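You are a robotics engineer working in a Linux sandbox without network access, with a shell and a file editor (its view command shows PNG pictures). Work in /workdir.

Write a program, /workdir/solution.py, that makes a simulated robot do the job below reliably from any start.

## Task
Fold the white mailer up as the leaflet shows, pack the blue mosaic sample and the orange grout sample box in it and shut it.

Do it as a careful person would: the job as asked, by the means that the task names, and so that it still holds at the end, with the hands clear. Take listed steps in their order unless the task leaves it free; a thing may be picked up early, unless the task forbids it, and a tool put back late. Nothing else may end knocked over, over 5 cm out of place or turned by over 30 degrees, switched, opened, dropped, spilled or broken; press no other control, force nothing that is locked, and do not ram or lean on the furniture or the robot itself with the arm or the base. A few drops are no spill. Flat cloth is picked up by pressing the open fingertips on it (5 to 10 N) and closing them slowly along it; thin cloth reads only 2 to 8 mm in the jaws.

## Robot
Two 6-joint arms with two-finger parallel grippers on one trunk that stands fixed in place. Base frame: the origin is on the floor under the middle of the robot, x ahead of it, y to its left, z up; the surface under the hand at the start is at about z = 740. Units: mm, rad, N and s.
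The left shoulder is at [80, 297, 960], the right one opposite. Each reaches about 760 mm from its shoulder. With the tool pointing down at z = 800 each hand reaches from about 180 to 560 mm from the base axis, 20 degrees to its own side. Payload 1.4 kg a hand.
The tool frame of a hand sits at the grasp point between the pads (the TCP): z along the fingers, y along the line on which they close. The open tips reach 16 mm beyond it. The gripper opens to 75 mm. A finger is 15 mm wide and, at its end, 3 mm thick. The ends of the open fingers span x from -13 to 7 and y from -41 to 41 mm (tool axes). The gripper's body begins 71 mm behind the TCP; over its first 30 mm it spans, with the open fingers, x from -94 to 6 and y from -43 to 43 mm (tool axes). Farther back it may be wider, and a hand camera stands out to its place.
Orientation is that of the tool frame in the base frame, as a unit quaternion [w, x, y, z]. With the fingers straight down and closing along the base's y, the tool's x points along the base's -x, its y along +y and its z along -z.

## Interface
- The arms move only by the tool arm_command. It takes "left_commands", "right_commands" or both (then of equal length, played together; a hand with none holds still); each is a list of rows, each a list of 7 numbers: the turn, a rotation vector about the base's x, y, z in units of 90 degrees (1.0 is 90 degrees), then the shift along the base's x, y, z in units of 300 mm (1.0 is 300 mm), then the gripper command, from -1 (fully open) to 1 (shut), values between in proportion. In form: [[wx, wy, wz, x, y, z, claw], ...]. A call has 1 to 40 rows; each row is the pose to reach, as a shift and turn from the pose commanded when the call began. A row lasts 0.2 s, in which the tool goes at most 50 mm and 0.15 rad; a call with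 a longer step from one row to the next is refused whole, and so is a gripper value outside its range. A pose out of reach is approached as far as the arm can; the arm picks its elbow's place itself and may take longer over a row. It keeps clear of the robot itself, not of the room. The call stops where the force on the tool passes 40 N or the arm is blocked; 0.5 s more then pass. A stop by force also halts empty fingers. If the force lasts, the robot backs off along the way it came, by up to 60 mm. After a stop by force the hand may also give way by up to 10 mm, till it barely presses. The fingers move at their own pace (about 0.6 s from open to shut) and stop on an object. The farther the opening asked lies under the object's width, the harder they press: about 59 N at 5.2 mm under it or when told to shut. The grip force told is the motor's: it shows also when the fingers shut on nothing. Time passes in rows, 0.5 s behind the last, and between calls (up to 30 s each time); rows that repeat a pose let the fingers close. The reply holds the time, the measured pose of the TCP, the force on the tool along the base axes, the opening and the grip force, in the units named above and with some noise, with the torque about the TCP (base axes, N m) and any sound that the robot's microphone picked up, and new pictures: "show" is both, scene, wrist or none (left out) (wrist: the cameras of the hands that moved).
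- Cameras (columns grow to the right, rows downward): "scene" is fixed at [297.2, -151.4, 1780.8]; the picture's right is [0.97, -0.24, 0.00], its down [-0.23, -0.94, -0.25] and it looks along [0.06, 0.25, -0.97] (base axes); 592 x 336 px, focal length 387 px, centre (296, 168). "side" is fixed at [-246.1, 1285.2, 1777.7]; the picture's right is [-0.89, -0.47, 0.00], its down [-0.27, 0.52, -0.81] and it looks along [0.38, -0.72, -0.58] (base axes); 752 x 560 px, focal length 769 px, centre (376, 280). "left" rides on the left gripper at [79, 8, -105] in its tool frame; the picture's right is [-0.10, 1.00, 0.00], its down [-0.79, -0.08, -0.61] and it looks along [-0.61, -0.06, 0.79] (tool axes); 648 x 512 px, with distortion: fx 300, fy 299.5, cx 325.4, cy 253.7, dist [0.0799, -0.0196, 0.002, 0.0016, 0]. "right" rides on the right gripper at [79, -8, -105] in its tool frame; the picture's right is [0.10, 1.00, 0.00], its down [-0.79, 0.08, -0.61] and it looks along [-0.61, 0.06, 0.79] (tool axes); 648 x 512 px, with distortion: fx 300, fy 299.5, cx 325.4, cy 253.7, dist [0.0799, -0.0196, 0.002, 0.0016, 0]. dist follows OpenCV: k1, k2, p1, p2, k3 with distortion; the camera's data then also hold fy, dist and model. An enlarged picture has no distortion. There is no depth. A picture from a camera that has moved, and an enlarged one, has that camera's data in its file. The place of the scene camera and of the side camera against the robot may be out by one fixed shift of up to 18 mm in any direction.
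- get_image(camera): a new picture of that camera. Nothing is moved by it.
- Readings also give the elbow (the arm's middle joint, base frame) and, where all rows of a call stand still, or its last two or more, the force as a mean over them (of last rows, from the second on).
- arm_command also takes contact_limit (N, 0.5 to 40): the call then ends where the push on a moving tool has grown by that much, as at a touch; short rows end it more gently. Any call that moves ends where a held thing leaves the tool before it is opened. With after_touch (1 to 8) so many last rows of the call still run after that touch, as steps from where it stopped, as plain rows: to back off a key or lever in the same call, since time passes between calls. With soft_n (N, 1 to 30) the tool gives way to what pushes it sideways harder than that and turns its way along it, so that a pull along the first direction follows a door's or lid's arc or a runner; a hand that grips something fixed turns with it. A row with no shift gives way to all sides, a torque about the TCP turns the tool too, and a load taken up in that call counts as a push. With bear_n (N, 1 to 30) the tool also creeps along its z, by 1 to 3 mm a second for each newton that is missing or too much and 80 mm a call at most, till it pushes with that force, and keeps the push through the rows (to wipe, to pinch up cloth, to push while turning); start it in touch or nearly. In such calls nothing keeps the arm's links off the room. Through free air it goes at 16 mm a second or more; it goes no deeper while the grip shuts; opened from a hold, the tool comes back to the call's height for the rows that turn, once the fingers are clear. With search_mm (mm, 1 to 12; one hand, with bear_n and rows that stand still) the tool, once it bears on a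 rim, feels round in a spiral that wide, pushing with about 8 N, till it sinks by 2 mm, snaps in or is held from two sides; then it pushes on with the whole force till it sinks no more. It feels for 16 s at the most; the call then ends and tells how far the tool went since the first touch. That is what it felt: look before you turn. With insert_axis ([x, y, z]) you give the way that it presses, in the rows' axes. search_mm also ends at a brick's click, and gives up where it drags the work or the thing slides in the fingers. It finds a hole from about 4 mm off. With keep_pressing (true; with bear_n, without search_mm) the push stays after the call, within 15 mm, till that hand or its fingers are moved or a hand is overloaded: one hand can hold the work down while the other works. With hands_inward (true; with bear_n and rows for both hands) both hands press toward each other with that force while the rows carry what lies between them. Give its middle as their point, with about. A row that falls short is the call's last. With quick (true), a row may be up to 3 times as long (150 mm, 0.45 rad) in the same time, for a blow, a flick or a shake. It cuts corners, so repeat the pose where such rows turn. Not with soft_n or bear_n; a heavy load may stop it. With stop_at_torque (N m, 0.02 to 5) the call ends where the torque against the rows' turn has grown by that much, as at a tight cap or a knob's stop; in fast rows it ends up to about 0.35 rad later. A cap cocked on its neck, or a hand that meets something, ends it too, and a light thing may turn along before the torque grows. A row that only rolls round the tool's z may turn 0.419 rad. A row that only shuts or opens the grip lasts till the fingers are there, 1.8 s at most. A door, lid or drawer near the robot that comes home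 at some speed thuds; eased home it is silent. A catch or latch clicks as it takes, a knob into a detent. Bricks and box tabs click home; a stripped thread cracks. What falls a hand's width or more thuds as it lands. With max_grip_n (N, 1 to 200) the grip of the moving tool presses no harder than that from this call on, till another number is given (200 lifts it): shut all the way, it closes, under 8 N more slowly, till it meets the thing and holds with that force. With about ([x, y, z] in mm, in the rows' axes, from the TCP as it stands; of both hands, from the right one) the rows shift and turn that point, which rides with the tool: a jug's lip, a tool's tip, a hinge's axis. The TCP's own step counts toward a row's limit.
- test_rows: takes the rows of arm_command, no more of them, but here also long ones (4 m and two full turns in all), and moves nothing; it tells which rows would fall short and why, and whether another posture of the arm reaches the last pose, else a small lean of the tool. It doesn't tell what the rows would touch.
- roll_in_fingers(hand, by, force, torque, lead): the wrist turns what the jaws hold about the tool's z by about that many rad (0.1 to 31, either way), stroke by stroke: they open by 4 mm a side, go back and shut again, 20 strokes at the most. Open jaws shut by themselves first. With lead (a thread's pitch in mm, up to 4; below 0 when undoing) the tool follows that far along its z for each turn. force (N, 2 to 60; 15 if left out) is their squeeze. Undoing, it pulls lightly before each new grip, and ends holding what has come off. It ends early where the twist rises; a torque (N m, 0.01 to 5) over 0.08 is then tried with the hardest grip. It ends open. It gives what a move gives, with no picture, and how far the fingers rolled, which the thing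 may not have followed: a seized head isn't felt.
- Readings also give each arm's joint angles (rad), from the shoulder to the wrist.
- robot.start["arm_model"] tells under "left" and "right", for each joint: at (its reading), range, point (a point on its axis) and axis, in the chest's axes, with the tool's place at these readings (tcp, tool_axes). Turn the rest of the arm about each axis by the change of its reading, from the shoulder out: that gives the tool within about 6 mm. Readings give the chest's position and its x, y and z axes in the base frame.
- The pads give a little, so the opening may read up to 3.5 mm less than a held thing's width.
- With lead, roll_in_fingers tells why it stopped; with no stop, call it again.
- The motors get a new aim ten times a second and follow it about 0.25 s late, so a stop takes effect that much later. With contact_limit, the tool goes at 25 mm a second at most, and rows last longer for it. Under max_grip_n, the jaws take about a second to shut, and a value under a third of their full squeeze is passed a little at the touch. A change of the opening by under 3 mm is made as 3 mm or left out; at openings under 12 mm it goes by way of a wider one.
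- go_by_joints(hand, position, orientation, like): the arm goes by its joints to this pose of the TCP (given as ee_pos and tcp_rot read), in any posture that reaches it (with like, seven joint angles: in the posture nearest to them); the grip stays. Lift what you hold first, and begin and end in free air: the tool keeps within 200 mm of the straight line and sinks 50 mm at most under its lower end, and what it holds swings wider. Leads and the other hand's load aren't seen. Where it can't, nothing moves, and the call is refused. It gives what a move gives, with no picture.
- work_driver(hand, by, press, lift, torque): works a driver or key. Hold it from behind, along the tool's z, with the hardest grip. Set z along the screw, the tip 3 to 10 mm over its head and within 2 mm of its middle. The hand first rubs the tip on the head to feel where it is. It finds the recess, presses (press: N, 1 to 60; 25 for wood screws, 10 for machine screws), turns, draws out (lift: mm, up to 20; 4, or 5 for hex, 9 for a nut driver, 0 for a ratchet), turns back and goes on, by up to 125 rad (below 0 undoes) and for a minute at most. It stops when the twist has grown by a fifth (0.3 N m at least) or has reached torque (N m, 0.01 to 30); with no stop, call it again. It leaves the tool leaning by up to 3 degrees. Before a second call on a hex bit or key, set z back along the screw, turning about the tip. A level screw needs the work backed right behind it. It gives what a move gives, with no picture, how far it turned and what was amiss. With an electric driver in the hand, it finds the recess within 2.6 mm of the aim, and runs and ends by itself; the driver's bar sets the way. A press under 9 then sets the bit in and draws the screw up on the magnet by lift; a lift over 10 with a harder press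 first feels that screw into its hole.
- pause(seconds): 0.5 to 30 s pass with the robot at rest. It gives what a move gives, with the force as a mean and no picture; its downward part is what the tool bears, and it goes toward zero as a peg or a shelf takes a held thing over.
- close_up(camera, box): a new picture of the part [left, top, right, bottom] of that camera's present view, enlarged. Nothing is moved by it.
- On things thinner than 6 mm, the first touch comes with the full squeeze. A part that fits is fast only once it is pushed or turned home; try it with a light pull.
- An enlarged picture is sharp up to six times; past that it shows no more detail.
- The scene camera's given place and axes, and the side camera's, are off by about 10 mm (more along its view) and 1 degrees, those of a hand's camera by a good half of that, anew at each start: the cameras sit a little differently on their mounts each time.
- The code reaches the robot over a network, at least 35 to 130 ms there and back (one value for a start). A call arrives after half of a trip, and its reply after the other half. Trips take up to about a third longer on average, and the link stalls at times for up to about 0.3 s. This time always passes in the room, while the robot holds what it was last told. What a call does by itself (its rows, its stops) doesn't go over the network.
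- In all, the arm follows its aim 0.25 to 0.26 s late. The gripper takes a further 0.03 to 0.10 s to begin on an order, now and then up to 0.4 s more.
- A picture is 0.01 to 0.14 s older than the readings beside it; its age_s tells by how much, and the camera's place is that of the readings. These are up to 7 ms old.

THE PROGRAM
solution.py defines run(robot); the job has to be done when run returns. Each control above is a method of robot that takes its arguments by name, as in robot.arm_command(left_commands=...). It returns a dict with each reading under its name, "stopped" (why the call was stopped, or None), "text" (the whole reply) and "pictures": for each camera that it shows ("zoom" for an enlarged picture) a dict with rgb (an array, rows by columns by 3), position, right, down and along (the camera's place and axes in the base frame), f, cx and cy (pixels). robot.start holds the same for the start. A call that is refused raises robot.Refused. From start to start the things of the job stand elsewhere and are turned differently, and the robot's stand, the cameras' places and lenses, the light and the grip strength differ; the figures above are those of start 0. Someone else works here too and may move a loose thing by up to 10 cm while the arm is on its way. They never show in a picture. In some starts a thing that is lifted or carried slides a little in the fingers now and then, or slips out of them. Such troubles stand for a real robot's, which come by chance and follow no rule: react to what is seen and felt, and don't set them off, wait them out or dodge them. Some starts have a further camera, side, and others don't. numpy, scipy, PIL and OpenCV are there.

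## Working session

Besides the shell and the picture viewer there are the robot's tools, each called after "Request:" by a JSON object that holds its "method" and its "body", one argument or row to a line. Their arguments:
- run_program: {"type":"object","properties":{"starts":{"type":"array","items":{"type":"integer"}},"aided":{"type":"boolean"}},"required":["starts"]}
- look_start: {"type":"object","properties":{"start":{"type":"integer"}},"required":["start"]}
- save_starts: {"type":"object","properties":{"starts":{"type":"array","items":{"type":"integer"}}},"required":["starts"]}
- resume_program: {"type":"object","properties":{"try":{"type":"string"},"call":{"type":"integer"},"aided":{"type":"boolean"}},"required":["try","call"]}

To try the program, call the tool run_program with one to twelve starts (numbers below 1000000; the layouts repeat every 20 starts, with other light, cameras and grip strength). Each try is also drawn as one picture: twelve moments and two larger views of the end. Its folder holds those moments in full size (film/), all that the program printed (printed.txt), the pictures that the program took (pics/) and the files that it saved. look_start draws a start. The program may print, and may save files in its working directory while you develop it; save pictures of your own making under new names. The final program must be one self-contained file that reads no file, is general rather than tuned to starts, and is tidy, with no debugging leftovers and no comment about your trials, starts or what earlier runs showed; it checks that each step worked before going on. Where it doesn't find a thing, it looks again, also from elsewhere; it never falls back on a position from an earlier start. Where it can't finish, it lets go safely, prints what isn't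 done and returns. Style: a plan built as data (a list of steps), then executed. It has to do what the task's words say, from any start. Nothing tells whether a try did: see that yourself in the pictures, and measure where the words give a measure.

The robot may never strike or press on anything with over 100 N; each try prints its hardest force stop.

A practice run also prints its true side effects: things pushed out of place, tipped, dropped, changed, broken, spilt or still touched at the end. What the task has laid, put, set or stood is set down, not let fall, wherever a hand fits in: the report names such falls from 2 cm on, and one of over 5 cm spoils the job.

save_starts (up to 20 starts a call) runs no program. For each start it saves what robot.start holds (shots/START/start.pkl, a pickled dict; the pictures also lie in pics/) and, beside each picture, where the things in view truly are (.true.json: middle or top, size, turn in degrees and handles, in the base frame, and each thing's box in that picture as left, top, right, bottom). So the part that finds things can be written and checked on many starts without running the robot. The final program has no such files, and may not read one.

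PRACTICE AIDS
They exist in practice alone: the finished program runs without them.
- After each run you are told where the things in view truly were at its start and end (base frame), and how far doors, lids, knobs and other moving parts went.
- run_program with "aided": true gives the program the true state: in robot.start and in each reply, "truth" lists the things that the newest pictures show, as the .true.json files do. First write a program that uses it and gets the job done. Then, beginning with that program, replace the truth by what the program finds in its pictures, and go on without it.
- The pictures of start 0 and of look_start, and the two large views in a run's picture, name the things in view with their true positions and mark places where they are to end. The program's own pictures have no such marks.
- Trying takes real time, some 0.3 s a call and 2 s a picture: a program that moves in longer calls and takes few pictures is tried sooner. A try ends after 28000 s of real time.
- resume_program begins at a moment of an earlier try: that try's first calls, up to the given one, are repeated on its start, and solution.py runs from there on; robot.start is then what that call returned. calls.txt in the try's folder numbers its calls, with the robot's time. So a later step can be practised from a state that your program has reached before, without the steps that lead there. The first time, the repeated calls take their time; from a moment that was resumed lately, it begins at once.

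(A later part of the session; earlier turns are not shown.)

```bash
cd /workdir/dev; cat folds.py
```

```text
# ---------------------------------------------------------------- folding

FLIPS = (1, -1)
CARD = 3.0


def jaw(crease, roll, inner, gap):
    """The middle of the fingertips when the one on the crease's inner side stands at inner."""
    return inner + crease.ray(roll) * gap / 2


def pinch_ear(bench, wall):
    """Lifts the wall's left ear off the table: one fingertip pins the card, the other bears on the ear's edge."""
    side, name, along, slant, top = "left", "left %s ear" % wall, 90 * SIGN[wall], -2.5, 34
    hand, crease = bench.hands[side], Crease(bench.mailer, name)
    lean, flip = bench.choose(side, product((0, -10, 10, -20, 20), FLIPS), lambda lean, flip: [
        (jaw(crease, a, crease.at(along, -3, 0, 3), 66), crease.axes(a, lean, flip), 66, bench.mailer) for a in (slant, top)], PANELS)

    def stop(inner, roll, gap, jaws=None, pin=0.0, rest=0.0, pull=0.0):
        half = crease.ray(roll) * gap / 2
        return inner + half, crease.axes(roll, lean, flip), jaws, wrench((-half, pin * DOWN), (half, rest * DOWN - pull * crease.out))

    def inner():
        return hand.pose()[0] - crease.ray(slant) * hand.gap / 2

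    bench.fly(side, *stop(crease.at(along, -3, 0, 45), slant, 66)[:2], 66)
    bench.go(side, stop(crease.at(along, -3, 0, 9), slant, 66))
    bench.settle(side, within=0.8)
    if not bench.touch(side, DOWN, 15, 4):
        raise Trouble("the blank was not felt")
    bench.go(side, stop(inner(), slant, 66, None, 22, 3))
    while hand.grip < 2 and hand.jaws > 55:
        bench.go(side, (None, None, hand.jaws - 3.2), rest=3)
    bench.go(side, (None, None, None, stop(inner(), slant, 62, None, 24, 2, 6)[3]))
    if hand.grip < 10:
        bench.go(side, (None, None, hand.jaws - 3.2), rest=3)
    bench.note("squeeze", side)
    pivot = inner()
    bench.go(side, *[stop(pivot, a, hand.gap, None, 22, -0.5, 6) for a in range(1, top + 1, 3)], turn=1.6)
    bench.note("rolled", side)
    bench.wait(3)
    bench.let_go(side, WIDE, 40 * crease.ray(top + 60))
    bench.look({name: 17})
    if bench.mailer.angles[name] < 9:
        raise Trouble("the ear did not come up")


def raise_wall(bench, wall, top, place):
    """Takes the raised ear by its edges and turns the wall up with it; on the way the blank slides to place."""
    side, along, slant, start = "left", 127, -3.0, bench.mailer
    hand, far = bench.hands[side], max(0, place[0] - start.place[0]) * (wall == "back")
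    carry = 22 + far / 7
    share = [(slant, 0), (12, 0), (22, 0.3 if far > 40 else 0), (carry + 1, 1), (top, 1)]
    course = [(a, np.interp(a, *zip(*share))) for a in np.arange(slant, 22, 4)]
    course += [(np.interp(t, [s for _, s in share[2:4]], [22, carry + 1]), t) for t in np.linspace(share[2][1], 1, 8)]
    course += [(a, 1) for a in np.linspace(carry + 1, top, 8)[1:]]

    def stage(roll, t):
        mailer = start.but({wall: roll - slant}, start.place + t * (place - start.place))
        return Crease(mailer, wall), mailer

    def poses(lean, flip):
        for roll, t in course[::-4]:
            crease, mailer = stage(roll, t)
            yield crease.at(along, 33, roll - slant, 3), crease.axes(roll, lean, flip), 56, mailer

    lean, flip = bench.choose(side, product((0, 10, -10, 20, -20), FLIPS), poses, (wall, "left %s ear" % wall, "left outer", "left wing"))
    crease = Crease(start, wall)
    R = crease.axes(slant, lean, flip)
    bench.fly(side, crease.at(along, 32, 0, 55), R, 70)
    bench.go(side, (crease.at(along, 32, 0, 9), R))
    bench.settle(side)
    if not bench.touch(side, DOWN, 15, 4):
        raise Trouble("the blank was not felt")
    height = crease.locate(hand.pose()[0])[2]
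    bench.go(side, (crease.at(along, 32.5, 0, height), R, 0, 3 * DOWN), rest=3, max_grip_n=50)
    bench.note("edge grip", side)
    if not 51 < hand.gap < 58:
        raise Trouble("the ear is not between the fingers")
    _, radius, height = crease.locate(hand.pose()[0])
    stops = []
    for roll, t in course[1:]:
        crease, _ = stage(roll, t)
        stops.append((crease.at(along, radius, roll - slant, height), crease.axes(roll, lean, flip), None,
                      wrench((-30 * crease.ray(roll), (1.5 + 4 * max(0, roll - carry) / 40) * DOWN))))
    bench.go(side, *stops, step=8, turn=3)
    bench.settle(side, within=2)
    bench.note("raised", side)
    bench.mailer = stage(top, 1)[1]
    bench.look(moved=12)
    if bench.mailer.angles[wall] < 0.8 * top:
        raise Trouble("the %s wall did not come up" % wall)


def take_wall(bench, side, wall, options, angles):
    """Takes a wall by its faces, in a way that lets it be turned to those angles; the other hand then lets go."""
    hand, mailer = bench.hands[side], bench.mailer
    crease, now = Crease(mailer, wall), mailer.angles[wall]
    along, radius, lean, flip = bench.choose(side, options, lambda along, radius, lean, flip: [
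        (crease.at(along, radius, a) - back * crease.axes(a - 90, lean, flip)[:, 2], crease.axes(a - 90, lean, flip), jaws, mailer.but({wall: a}))
        for a, jaws, back in [(now, 36, 0), (now, 36, 60)] + [(a, CARD, 0) for a in angles]], (wall, "%s %s ear" % (side, wall), side + " wing"), 11)
    tip, R = crease.at(along, radius, now), crease.axes(now - 90, lean, flip)
    bench.fly(side, tip - 60 * R[:, 2], R, 36)
    bench.go(side, (tip,), step=20)
    bench.settle(side)
    bench.go(side, (None, None, 0), rest=3, max_grip_n=50)
    bench.note("face grip", side)
    if hand.gap < 1:
        raise Trouble("the %s wall is not between the fingers" % wall)
    tip, R = hand.goal = hand.pose()
    now = crease.angle_of(R[:, 1] * np.sign(R[:, 1] @ crease.ray(now + 90))) - 90
    shift = -(tip - crease.origin) @ crease.ray(now + 90) / sind(now)
    bench.mailer = mailer.but({wall: now}, mailer.place + shift * crease.out * (1, 1, 0))
    bench.go(side, (tip, R, None, 3 * DOWN))
    helper = bench.hands[OTHER[side]]
    bench.let_go(helper.side, min(helper.gap + 20, WIDE), 50 * unit(0.25 * UP - helper.pose()[1][:, 2]))
    bench.note("taken %.0f shift %.1f" % (now, shift), side)


def turn_wall(bench, side, wall, angle, place=None, press=4.0):
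    """Turns the wall that the hand holds, while the floor stays on the table and slides to place."""
    start, (tip, R) = bench.mailer, bench.hands[side].goal
    place = start.place if place is None else place
    F, t = start.frames()[wall]
    tip, R, first, stops = F.T @ (tip - t), F.T @ R, start.angles[wall], []
    for share in np.linspace(0, 1, 13)[1:]:
        a = first + share * (angle - first)
        bench.mailer = start.but({wall: a}, start.place + share * (place - start.place))
        (F, t), crease = bench.mailer.frames()[wall], Crease(bench.mailer, wall)
        torque = crease.torque * (angle > first)
        push = wrench((crease.at(60 * SIGN[side], 0) - t - F @ tip, press * DOWN)) + np.r_[0, 0, 0, cross(crease.out, UP) * torque]
        stops.append((t + F @ tip, F @ R, None, push))
    bench.go(side, *stops, step=12, turn=4)
    bench.settle(side, within=2)


def break_back_wall(bench):
    """Bends the back wall so far over that it springs back no farther than upright."""
    side = "right"
    take_wall(bench, side, "back", product((-145, -138, -130), (48, 42), (-56, -52, -60), (-1,)), (100, 125, 141))
    bench.park("left")
    turn_wall(bench, side, "back", 141, press=5)
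    bench.note("bent", side)
    bench.truth("bent")
    bench.wait(15)
    turn_wall(bench, side, "back", 90, press=2)
    bench.let_go(side, 30, -75 * bench.hands[side].pose()[1][:, 2])
    bench.look({"back": 87}, moved=15)


def hold_front_wall(bench, side):
    s = SIGN[side]
    take_wall(bench, side, "front", product((28 * s, 45 * s), (36,), (40 * s, 30 * s, 50 * s), FLIPS), (92,))


def meet(mailer, name, start, way, R):
    """Where the tips stand when the shut fingers, coming from start along way, meet the panel."""
    balls, frame_, tip = fingers(0), mailer.frames()[name], start
    for _ in range(25):
        tip = tip + way * (panel_distance(name, frame_, tip + balls[:, :3] @ R.T) - balls[:, 3]).min()
    return tip


def pushing(mailer, name, along, depth, R):
    """Where the shut fingers, reaching depth past the panel's edge, hold it as it stands, and how they push."""
    crease, angle = Crease(mailer, name), mailer.angles[name]
    slope = angle + max(0, (crease.angle_of(-R[:, 2]) - angle + 180) % 360 - 180)
    way = crease.ray(slope + 90)
    tip = meet(mailer, name, crease.at(along, crease.width, angle) - depth * crease.ray(slope) - 25 * way, way, R)
    return tip, crease.ray(angle + 90) * crease.torque / (crease.width - depth)


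def blend(R0, R1, share):
    return rot(share * rotvec(R1 @ R0.T)) @ R0


def pin(bench, side, force=12.0):
    """Bears down on the held wall so that the floor stays where it is."""
    hand = bench.hands[side]
    for _ in range(3):
        height = hand.pose()[0][2]
        hand.goal, hand.way = (hand.pose()[0], hand.goal[1]), np.zeros(6)
        bench.go(side, (None, None, None, force * DOWN))
        if hand.pose()[0][2] > height - 1.5:
            break
    hand.goal = hand.pose()[0], hand.goal[1]
    bench.note("pinned", side)


def fold_ear(bench, side, wall):
    """Pushes an ear in, well past square."""
    mailer, name, s = bench.mailer, "%s %s ear" % (side, wall), SIGN[side]
    angles = np.linspace(mailer.angles.get(name, 0), 110, 10)

    def course(first, last):
        R0, R1 = [mailer.axes(x, s * y, s * spin) for x, y, spin in (first, last)]
        for a in angles:
            stage, R = mailer.but({name: a}), blend(R0, R1, max(a, 0) / 110)
            yield *pushing(stage, name, 96 * SIGN[wall], 16, R), R, stage

    option = bench.choose(side, product([(0, 45, 180), (-20, 45, 180), (-20, 45, 135)], [(-15, 48, 225), (-30, 48, 200)]),
                          lambda *option: [(tip, R, 0, stage) for tip, _, R, stage in list(course(*option))[::3]], (name,), 14)
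    stops = [(tip, R, 0, force) for tip, force, R, _ in course(*option)]
    crease, (tip, R, _, _) = Crease(mailer, name), stops[0]
    before = tip - 12 * crease.ray(angles[0] + 90)
    bench.fly(side, before - 50 * R[:, 2], R, 0)
    bench.go(side, (before,), step=20, rest=0)
    bench.go(side, *stops, step=10, turn=5)
    bench.settle(side, within=2.5, tries=2)
    bench.note("ear", side)
    bench.truth("ear")
    bench.wait(2)
    bench.let_go(side, 0, -75 * stops[-1][1][:, 2])
    bench.look({name: 61})
    if bench.mailer.angles[name] < 45:
        raise Trouble("the %s does not stay in" % name)


def raise_side(bench, side):
    """Gets a finger under the tilted side, breaks in the wall's top crease, and pushes the outer wall up."""
    holder, s, flat = bench.hands[OTHER[side]], SIGN[side], bench.mailer
    outer, top, inner = side + " outer", side + " top", side + " inner"
    tilted, crease = flat.but(tilt=8 * s), Crease(flat, outer)
    curl = [tilted.but({top: a, inner: 10}) for a in np.linspace(-5, 115, 9)]
    rise = [flat.but({top: 66, outer: a, **dict.fromkeys((side + " front ear", side + " back ear"), 88)}) for a in np.linspace(20, 90, 8)]

    def course(lean, flip):
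        R = crease.axes(-56, lean, flip)
        return [(*pushing(m, inner, 0, 24, R), R, m) for m in curl] + [(*pushing(m, outer, 0, 20, R), R, m) for m in rise]

    option = bench.choose(side, product((-15, -25, -5), FLIPS), lambda *option: [(tip, R, 0, m) for tip, _, R, m in course(*option)[::2]],
                          (outer, top, inner), 12)
    stops = [(tip, R, 0, force) for tip, force, R, _ in course(*option)]
    (F, t), (G, u), (tip, axes) = flat.frames()["floor"], tilted.frames()["floor"], holder.goal
    bench.go(holder.side, (tip, axes, None, NO_PUSH), (u + G @ F.T @ (tip - t), G @ F.T @ axes), step=5, turn=2)
    bench.settle(holder.side)
    bench.note("tilted", holder.side)
    bench.truth("tilted")
    bench.fly(side, crease.at(0, 155, 0, 35), stops[0][1], 0)
    bench.go(side, (crease.at(0, 145, 0, 9),), (crease.at(0, 112, 0, 9),), *stops[:len(curl)], step=12)
    bench.note("curled", side)
    bench.truth("curled")
    bench.go(side, (crease.at(0, 90, 0, 60), None, None, NO_PUSH), (crease.at(0, 85, 0, 9),), (crease.at(0, 44, 0, 9),), step=15)
    bench.settle(side, within=2)
    bench.note("under", side)
    bench.truth("under")
    bench.move({holder.side: [(tip, axes, None, 12 * DOWN)], side: [(None, None, None, stops[len(curl)][3])]}, step=5, turn=2)
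    pin(bench, holder.side)
    bench.truth("flat")
    bench.go(side, *stops[len(curl) + 1:], step=10)
    bench.note("outer", side)
    bench.truth("outer")
    bench.go(side, (crease.at(0, 80, 0, 45), None, None, NO_PUSH), step=15)
    bench.look({outer: 46, top: 66})


ROLL_OVER = [(85, 38, -48, 54, 0), (40, 37, -48, 54, 1), (2, 36, -48, 54, 5), (1.5, 36, -30, 54, 5), (1.5, 36, -15, 50, 5),
             (1.5, 36, 0, 42, 5), (1.5, 36, 0, 30, 5), (1.5, 36, 0, 19, 4)]


def roll_side(bench, side):
    """One finger holds the outer wall upright while the other rolls the inner wall over the ears till its tabs click in."""
    hand, (outer, top, inner) = bench.hands[side], [side + " " + name for name in ("outer", "top", "inner")]
    crease, parts = Crease(bench.mailer, outer), (outer, top, inner, side + " front ear", side + " back ear")
    done = bench.mailer.but(dict.fromkeys(parts, 90))

    def stop(out, up, roll, gap, force, lean, flip):
        return crease.at(0, out, 0, up) - crease.ray(roll) * gap / 2, crease.axes(roll, lean, flip), gap, -force * crease.out

    option = bench.choose(side, product((-24, -30, -18), FLIPS), lambda *option: [(*stop(*key, *option)[:3], done) for key in ROLL_OVER], parts, 12)
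    bench.go(side, stop(*ROLL_OVER[0], *option), step=15)
    for first, last in zip(ROLL_OVER, ROLL_OVER[1:]):
        bench.go(side, *[stop(*key, *option) for key in np.linspace(first, last, 4)[1:]], step=10, turn=4)
        bench.note("roll %d %d" % last[2:4], side)
        bench.truth("roll")
    bench.go(side, (crease.at(0, -3.5, 0, 36), None, 0, 3 * DOWN), step=5, rest=4, max_grip_n=15)
    bench.note("closed", side)
    bench.truth("closed")
    bench.mailer = done
```

```bash
cd /workdir/dev; cat box.py job.py dev2.py x1.py
```

```text
# ---------------------------------------------------------------- the mailer as hinged panels

def mailer_panels():
    """name: (parent, a point of its crease, the way from the crease to its far edge, outline on the flat blank)."""
    def band(a, b, half):
        return [(a, -half), (b, -half), (b, half), (a, half)]

    panels = {"floor": (None, (0, 0), (1, 0), band(-64, 64, 103)),
              "front": ("floor", (-64, 0), (-1, 0), band(-126.7, -64, 100)),
              "back": ("floor", (64, 0), (1, 0), band(64, 127, 100)),
              "lid": ("back", (127, 0), (1, 0), band(127, 251, 92)),
              "flap": ("lid", (251, 0), (1, 0), [(251, -87.5), (296, -87.5), (309.5, -73), (309.5, 73), (296, 87.5), (251, 87.5)])}
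    ear = [(70, 100), (125, 100), (122.5, 135), (110.2, 159.5), (70, 159.5)]
    wing = [(129.5, 92), (245, 92), (227.5, 146), (183, 146), (165.8, 136.3), (147.5, 122.6), (135.2, 109.5)]
    for side, s in (("left", 1), ("right", -1)):
        for name, parent, crease, outline in (
                ("front ear", "front", 100, [(-x, y) for x, y in ear]), ("back ear", "back", 100, ear), ("wing", "lid", 92, wing),
                ("outer", "floor", 103, [(-65.5, 103), (65.5, 103), (65.5, 166), (-65.5, 166)]),
                ("top", side + " outer", 166, [(-62, 166), (62, 166), (62, 173), (-62, 173)]),
                ("inner", side + " top", 173, [(-61.5, 173), (61.5, 173), (58.2, 233.6), (-58.2, 233.6)])):
            panels[side + " " + name] = (parent, (0, s * crease), (0, s), [(x, s * y) for x, y in outline])
    return panels


PANELS = mailer_panels()
UP, DOWN = vec(0, 0, 1), vec(0, 0, -1)


def folded(angles):
    """Each panel's turn and shift from the flat blank, in the mailer's frame."""
    frames = {"floor": (np.eye(3), np.zeros(3))}
    for name, (parent, point, way, _) in PANELS.items():
        if parent:
            R0, t0 = frames[parent]
            R, p = rot(cross(vec(*way, 0), UP) * math.radians(angles.get(name, 0))), vec(*point, 1.5)
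            frames[name] = R0 @ R, t0 + R0 @ (p - R @ p)
    return frames


def half_planes(outline):
    P = np.array(outline, float)
    N = (np.roll(P, -1, 0) - P)[:, ::-1] * [1, -1]
    N *= np.sign(((P - P.mean(0)) * N).sum(1))[:, None] / np.linalg.norm(N, axis=1)[:, None]
    return N, (N * P).sum(1)


BORDERS = {name: half_planes(panel[3]) for name, panel in PANELS.items()}


def panel_distance(name, frame_, points):
    Q = (points - frame_[1]) @ frame_[0]
    N, d = BORDERS[name]
    beside, above = (Q[:, :2] @ N.T - d).max(1), np.abs(Q[:, 2] - 1.5) - 1.5
    return np.hypot(np.maximum(beside, 0), np.maximum(above, 0)) + np.minimum(np.maximum(beside, above), 0)


# ---------------------------------------------------------------- the robot as balls

def beads(a, b, radius, count):
    return np.column_stack([np.linspace(a, b, count), np.full(count, radius)])


def finger_balls():
    balls = []
    for depth in (1.5, 4, 7, 10, 14, 18, 23, 28, 34, 41, 49, 58, 68):
        r = np.interp(depth, (0, 16, 36, 56, 66), (3, 6, 12, 22, 27)) / 2
        back = np.interp(depth, (0, 16, 36, 51, 66), (-6, -20, -41, -58, -96))
        balls.append(beads((back + r, r, -depth), (6 - r, r, -depth), r, math.ceil((6 - back) / r / 1.7)))
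    return np.vstack(balls)


FINGER = finger_balls()
PALM = np.vstack([beads((-82, y, -96), (-6, y, -96), 14, 5) for y in (-30, -10, 10, 30)]
                 + [beads((-44, 0, -125), (-44, 0, -200), 29, 5), beads((0, 0, -134), (65, 0, -134), 7, 6)])


def fingers(gap):
    finger = FINGER + [0, gap / 2, 0, 0]
    return np.vstack([finger, finger * [1, -1, 1, 1]])


def arm_balls(side, q, gap):
    """Balls (x, y, z, radius) that fill the hand and the arm; the two fingers come first."""
    tip, R, P, A = chain(side, q)
    tool = np.vstack([fingers(gap), PALM, [85, 8 if side == "left" else -8, -134, 22]])
    tool[:, :3] = tip + tool[:, :3] @ R.T
    return np.vstack([tool, beads(P[4] - 20 * A[4], P[4] + 65 * A[4], 30, 5),
                      beads(P[3], 0.6 * P[3] + 0.4 * P[4] + 40 * A[4], 32, 3), beads(P[3], P[2], 32, 9)])


def block_distance(points, low, high):
    d = np.maximum(vec(*low) - points, points - vec(*high))
    return np.linalg.norm(np.maximum(d, 0), axis=1) + np.minimum(d.max(1), 0)


class Mailer:
    """Where the mailer lies (x, y, heading), how far each crease is folded, and how far its left side is tilted up."""

    def __init__(self, place, angles=(), tilt=0.0):
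        self.place, self.angles, self.tilt = np.array(place, float), dict(angles), tilt

    def but(self, angles=(), place=None, tilt=None):
        return Mailer(self.place if place is None else place, {**self.angles, **dict(angles)}, self.tilt if tilt is None else tilt)

    def way(self, *v):
        return rz(self.place[2]) @ vec(*v)

    def at(self, *p):
        return vec(*self.place[:2], TABLE) + self.way(*p)

    def axes(self, x, y, spin):
        """Tool axes: the wrist leans x degrees toward the lid and y to the left; the camera is turned by spin from the lid's side."""
        return rz(self.place[2]) @ ry(x) @ rx(-y) @ frame(DOWN, (cosd(spin), sind(spin), 0))

    def frames(self):
        B, T, edge = rz(self.place[2]), rx(self.tilt), vec(0, -103 * np.sign(self.tilt), 1.5)
        return {name: (B @ T @ R, self.at(*(edge + T @ (t - edge)))) for name, (R, t) in folded(self.angles).items()}


class Crease:
    """Places and tool axes round a panel's crease; angles count from the panel lying flat."""

    def __init__(self, mailer, name):
        parent, point, way, outline = PANELS[name]
        R, t = mailer.frames()[parent]
        self.width = ((np.array(outline) - point) @ way).max()
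        self.torque = np.ptp(np.array(outline) @ np.abs(way[::-1])) * (0.3 if name.endswith(("top", "inner")) else 0.9)
        self.origin, self.out, self.up = R @ vec(*point, 1.5) + t, R @ vec(*way, 0), R[:, 2]
        self.along = R @ vec(abs(way[1]), abs(way[0]), 0)

    def ray(self, angle):
        return self.out * cosd(angle) + self.up * sind(angle)

    def at(self, along, radius, angle=0, above=0):
        return self.origin + along * self.along + radius * self.ray(angle) + above * self.ray(angle + 90)

    def axes(self, roll, lean, flip):
        """Jaws across the crease: square to a panel at the angle roll, leaning along the crease."""
        y, z = flip * self.ray(roll), -cosd(lean) * self.ray(roll + 90) - sind(lean) * self.along
        return np.column_stack([cross(y, z), y, z])

    def locate(self, point):
        d = point - self.origin
        return d @ self.along, d @ self.out, d @ self.up

    def angle_of(self, way):
        return (math.degrees(math.atan2(way @ self.up, way @ self.out)) + 90) % 360 - 90


# ---------------------------------------------------------------- moving among the things

OTHER = {"left": "right", "right": "left"}
SIGN = {"left": 1, "right": -1, "back": 1, "front": -1}
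PARK = {"left": vec(0.9, -0.1, 1.5, 1.3, 0, 0), "right": vec(-0.9, -0.1, 1.5, 1.3, 0, 0)}
DEPTH = np.r_[-FINGER[:, 2], -FINGER[:, 2], np.full(len(PALM) + 18, 200.0)]
NO_PUSH = np.zeros(6)


def wrench(*loads):
    """The push of forces that act at offsets from the middle of the fingertips."""
    return np.r_[sum(f for _, f in loads), sum(cross(r, f) for r, f in loads)]


class Bench(Rig):
    """The robot with what it knows of the things on the table."""

    def __init__(self, robot):
        super().__init__(robot)
        self.mailer, self.leaflet, self.board = None, 2000.0, None
        self.dice = np.random.default_rng(0)

    def balls(self, side, q=None, jaws=None):
        hand = self.hands[side]
        q = hand.q if q is None else q
        return arm_balls(side, q + hand.drift(q, hand.error), hand.gap if jaws is None else jaws)

    def rooms(self, side, q, jaws, frames, other, touching=()):
        """The room that each ball of an arm has to each thing."""
        balls = self.balls(side, q, jaws)
        P, r = balls[:, :3], balls[:, 3]
        rooms = {"table": P[:, 2] - TABLE - r,
                 "trunk": block_distance(P, (-100, -450, 795), (160, 450, 860)) - r - 15,
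                 "leaflet": (self.leaflet - P[:, 0]) * 0.8 + (P[:, 2] - TABLE) * 0.6 - r}
        if self.board is not None:
            rooms["samples"] = block_distance(P, self.board - (90, 70, 50), self.board + (90, 70, 0)) - r
        if other is not None:
            rooms["other arm"] = (cdist(P, other[:, :3]) - other[:, 3]).min(1) - r - 15
        for name, frame_ in frames.items():
            rooms[name] = panel_distance(name, frame_, P) - r + 1000 * (DEPTH < 200) * (name in touching)
        return rooms

    def margin(self, side, tip, R, jaws, mailer, touching=(), other=None):
        """How safely a hand can work in this pose, in mm; parts near the fingertips need less room."""
        q = self.hands[side].posture(tip, R)
        if slack(q) < 0:
            return -100 + 100 * max(slack(q), -1), "reach"
        scale, deep = np.clip(80 / DEPTH, 1, 4), DEPTH > 12
        rooms = self.rooms(side, q, jaws, mailer.frames(), other, touching)
        bend = math.pi + math.atan2(60, 245) - q[2], q[2] - 0.6
        return min((100 * min(slack(q), *bend), "reach"), *(((room * scale)[deep].min(), name) for name, room in rooms.items()))

    def choose(self, side, options, poses, touching=(), enough=18):
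        """The first option whose poses (tip, axes, jaws, mailer) leave enough room, else the roomiest."""
        best, other = (-1e9, None, None), self.balls(OTHER[side])
        for option in options:
            worst = (1e9, None)
            for pose in poses(*option):
                worst = min(worst, self.margin(side, *pose, touching, other))
                if worst[0] <= best[0]:
                    break
            if worst[0] > best[0]:
                best = (*worst, option)
            if best[0] >= enough:
                break
        if best[0] < -6:
            raise Trouble("the %s hand has no room to work (%s)" % (side, best[1]))
        self.chosen = best
        return best[2]

    def route(self, side, goal, jaws):
        """Postures that lead to the goal through free air."""
        hand, frames, other = self.hands[side], self.mailer.frames(), self.balls(OTHER[side])
        reach = vec(450, 450, 400, 260, 190, 110)

        def room(q):
            return min(r.min() for r in self.rooms(side, q, jaws, frames, other).values())

        def length(a, b):
            return np.linalg.norm((b - a) * reach)

        ends = [(q, room(q) - 2) for q in (hand.q, goal)]

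        def free(a, b, wanted):
            t, total = 0.0, length(a, b) + 1e-6
            while t < 1:
                q = a + t * (b - a)
                spare = room(q) - min(wanted, *(r + 0.03 * length(q, end) for end, r in ends))
                if spare < 0:
                    return False
                t += max(8, 0.8 * spare) / total
            return True

        for wanted in (28, 18, 10):
            if free(hand.q, goal, wanted):
                return [goal]
            shares, spreads = self.dice.uniform(-0.1, 1.1, (260, 1)), self.dice.uniform(0.1, 0.7, (260, 1))
            vias = hand.q + shares * (goal - hand.q) + spreads * (self.dice.normal(size=(260, 6)) * 0.6 + (0, -0.4, -0.5, 0, 0, 0))
            vias = sorted(np.clip(vias, Q_MIN + 0.15, Q_MAX - 0.15), key=lambda q: length(hand.q, q) + length(q, goal))
            firsts, lasts = [], []
            for q in (q for q in vias if q[2] > 0.7 and room(q) > wanted):
                first, last = free(hand.q, q, wanted), free(q, goal, wanted)
                if first and last:
                    return [q, goal]
                for way in [[q, b] for b in lasts[:6] if first] + [[a, q] for a in firsts[:6] if last]:
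                    if free(*way, wanted):
                        return way + [goal]
                firsts, lasts = firsts + [q] * first, lasts + [q] * last
        raise Trouble("the %s hand finds no free way" % side)

    def fly(self, side, tip, R, jaws, **options):
        q = self.hands[side].posture(tip, R)
        if slack(q) < 0:
            raise Trouble("the %s hand cannot reach %s" % (side, np.round(tip)))
        self.swing(side, self.route(side, q, max(jaws, self.hands[side].gap)), jaws, **options)
        self.hands[side].goal = tip, R

    def park(self, side):
        if np.abs(self.hands[side].q - PARK[side]).max() > 0.1:
            self.swing(side, self.route(side, PARK[side], self.hands[side].gap))

    def go(self, side, *stops, **options):
        self.move({side: stops}, **options)

    def wait(self, seconds):
        self.call("pause", seconds=seconds)

    def let_go(self, side, jaws, back):
        """Opens the jaws where they stand and draws the hand back by that vector."""
        self.anchor(side)
        self.go(side, (None, None, jaws, NO_PUSH), rest=2)
        hand = self.hands[side]
        tip, R = hand.goal
        ends = [(tip + back, rot(share * cross(R[:, 2], DOWN)) @ R) for share in (0, 0.15, 0.3, 0.5)]
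        self.go(side, next((end for end in ends if slack(hand.posture(*end)) > 0.03), (tip + back / 3, R)), step=20, rest=0)


import pickle, base64, zlib, builtins, traceback
np.set_printoptions(precision=1,suppress=True,linewidth=190)
def print(*a,**k):
    with open('out.txt','a') as f: builtins.print(*a,file=f)
KEYS={'front wall':'front','back wall':'back','lid':'lid','tuck flap':'flap','lid flap':'flap','flap':'flap'}
for _s in('left','right'): KEYS.update({_s+' front ear':_s+' front ear',_s+' back ear':_s+' back ear',_s+' outer wall':_s+' outer',_s+' wall top':_s+' top',_s+' inner wall':_s+' inner',_s+' lid wing':_s+' wing'})
def short(angles): return ' '.join(''.join(w[0] for w in k.split()).upper()+('l' if k=='flap' else '')+'=%.0f'%v for k,v in sorted(angles.items()) if abs(v)>2)
class Dev(BASE if 'BASE' in globals() else Bench):
    n=0; pics=False
    def call(s,name,**a):
        r=Rig.call(s,name,**a); s.n+=1
        if name=='arm_command':
            odd=[l for l in r['text'].split('\n') if l and not l.startswith(('left_','right_','t:','chest','left joints','right joints','stops so far'))]
            if odd: print('TEXT',s.n,odd)
        return r
    def choose(s,side,*a,**k):
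        o=Bench.choose(s,side,*a,**k); print('   choose',side,'%.0f'%s.chosen[0],s.chosen[1:]); return o
    def note(s,tag,side):
        x=s.hands[side]; p,R=x.pose(); B=rz(s.mailer.place[2])
        print(s.n,'  ',tag,side[0],'tip',B.T@(p-s.mailer.at(0,0,0)),'err',B.T@(p-x.goal[0]),'rot',np.degrees(B.T@rotvec(R@x.goal[1].T)),'F',B.T@x.felt(),'gap',x.gap,'grip',x.grip)
    def zoom(s,cam,P,mm):
        c=s.views[cam]; Q=(P-c['position'])@axes_of(c); u,v=project(c,Q); H,W=c['shape'][:2]; b=min(H/2,c['f']*mm/Q[2]/2); a=b*W/H
        u=np.clip(u,a,W-a); v=np.clip(v,b,H-b)
        return s.call('close_up',camera=cam,box=[int(u-a),int(v-b),int(u+a),int(v+b)])
    def truth(s,tag='',cams=None,mm=430):
        if 'MOCK' in globals(): return
        T={}; s.shots={}
        for cam in cams or list(s.views):
            r=s.zoom(cam,s.mailer.at(30,0,70),mm); T.update({t['name']:t for t in r.get('truth',[])}); s.shots[cam]=r['pictures'].get('zoom')
        ang={KEYS.get(n[13:],n):t['now'] for n,t in T.items() if 'now' in t}; m=T.get('white mailer'); place=None; s.T=T
        if m:
            place=vec(*m['centre'][:2],m['yaw']+90); f=Mailer((0,0,0),{**s.mailer.angles,**ang}).frames(); A=[];Bs=[]
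            for n,t in T.items():
                k=KEYS.get(n[13:]); mid={'front':(-95.4,0),'back':(95.5,0),'lid':(189,0),'outer':(0,134.5),'top':(0,169.5),'inner':(0,204)}.get(k and k.split()[-1])
                if mid and abs(ang.get(k,0))<3: A.append((f[k][0]@vec(mid[0],mid[1]*(-1 if 'right' in k else 1),1.5)+f[k][1])[:2]); Bs.append(t['centre'][:2])
            if len(A)>=2:
                A=np.array(A+[(0,0)]); Bs=np.array(Bs+[m['centre'][:2]]); a=A-A.mean(0); b=Bs-Bs.mean(0); yaw=np.degrees(np.arctan2((a[:,0]*b[:,1]-a[:,1]*b[:,0]).sum(),(a*b).sum()))
                if abs(yaw-place[2])<1: place[2]=yaw
            if not hasattr(s,'bias'): s.bias=s.mailer.place-place
            place=place+s.bias
        print(s.n,'t=%.0f'%s.reply.get('t',0),tag,'box',place,'off',None if m is None else (place-s.mailer.place,m['centre'][2],m['tilt']),short(ang))
        return place,ang
    def look(s,expect=(),moved=4):
        s.mailer=s.mailer.but(expect)
        if 'MOCK' in globals(): return
        prior=s.mailer; place,ang=s.truth('look',list(s.views))
        s.mailer=s.mailer.but(ang,place)
        for h in s.hands: s.shots[h]=s.call('get_image',camera=h)['pictures'][h]
        pickle.dump(dict(shots=s.shots,prior=(prior.place,prior.angles),true=(s.mailer.place,s.mailer.angles),expect=dict(expect),bias=s.bias,hands={h:dict(x.__dict__) for h,x in s.hands.items()},T=s.T),open('look_%03d.pkl'%s.n,'wb'))
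    def save(s,tag):
        d={k:v for k,v in s.__dict__.items() if k not in('robot','reply','hands','shots','T','dice','mailer')}; d['hands']={h:dict(x.__dict__) for h,x in s.hands.items()}; d['mailer']=(s.mailer.place,s.mailer.angles)
        pickle.dump(d,open('state_%s.pkl'%tag,'wb')); print('SAVED',tag,'call',s.n)
def dev(robot):
    if 'STATE' in globals():
        g=Dev.__new__(Dev); d=pickle.loads(zlib.decompress(base64.b64decode(STATE))); g.__dict__.update(d); g.robot=robot; g.reply=robot.start; g.dice=np.random.default_rng(0); g.mailer=Mailer(*d['mailer'])
        for h,v in d['hands'].items():
            x=Hand.__new__(Hand); x.__dict__.update(v); g.hands[h]=x
        return g
    g=Dev(robot)
    g.views={k:{**{a:b for a,b in v.items() if a!='rgb'},'shape':v['rgb'].shape} for k,v in g.views.items()}
    T={t['name']:t for t in robot.start['truth']}; m=T['white mailer']; place=vec(*m['centre'][:2],m['yaw']+90); g.mailer=Mailer(place)
    g.leaflet=max(g.mailer.at(309,y,0)[0] for y in(-80,80))+10
    g.board=vec(*np.mean([T[n]['centre'][:2] for n in('blue mosaic sample','orange grout sample box')],0),772)
    if 'MOCK' in globals():
        g.park('right'); return g
    rng=np.random.default_rng(1); shots={h:[] for h in SHOULDER}; DN=np.diag([-1.,1,-1])
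    for h,o in (('right','left'),('left','right')):
        g.park(o); x=g.hands[h]
        while len(shots[h])<8:
            p=g.mailer.at(rng.uniform(-90,90),rng.uniform(-130,130),rng.uniform(60,120))
            R=rz(np.degrees(np.arctan2(*(p-SHOULDER[h])[1::-1])))@ry(rng.uniform(-40,25))@rx(rng.uniform(-35,35))@rz(rng.uniform(-100,100))@DN
            cam=p+R@vec(79,0,-121); al=R@vec(-0.61,0,0.79)
            if al[2]>-0.65 or g.margin(h,p,R,75,g.mailer)[0]<15: continue
            hit=rz(-g.mailer.place[2])@(cam+al*(740-cam[2])/al[2]-g.mailer.at(0,0,0))
            if abs(hit[1])>150 or not -90<hit[0]<200: continue
            g.fly(h,p,R,75,show='wrist'); sh=shot_of(x,g.reply['pictures'][h],g.mailer.place)
            if sh: shots[h].append(sh); g.mailer.place=adjust(g,{k:v for k,v in shots.items() if v},g.mailer.place)
            else: print('no fit')
        print(h,'%.2f'%x.misfit,x.error[:6]*1e3,x.error[6:9],g.mailer.place)
    g.look(); g.save('cal')
    return g
def run(robot):
    g=dev(robot)
    try: exp(g)
    except Exception as e: print(traceback.format_exc()[-500:])
def exp(g):
    hold_front_wall(g,'right'); turn_wall(g,'right','front',92,vec(400,235,0)); pin(g,'right'); g.look(); g.save('f')
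    fold_ear(g,'left','front'); fold_ear(g,'left','back'); g.save('g')
    raise_side(g,'left'); g.save('h')
    roll_side(g,'left'); g.save('i')
    g.go('left',(None,None,None,18*DOWN),rest=3); g.note('drag','left'); g.truth()
    g.go('left',(None,None,0,18*DOWN),rest=3,max_grip_n=45); g.note('hard','left'); g.truth()
    g.let_go('left',40,UP*80); g.look()
```

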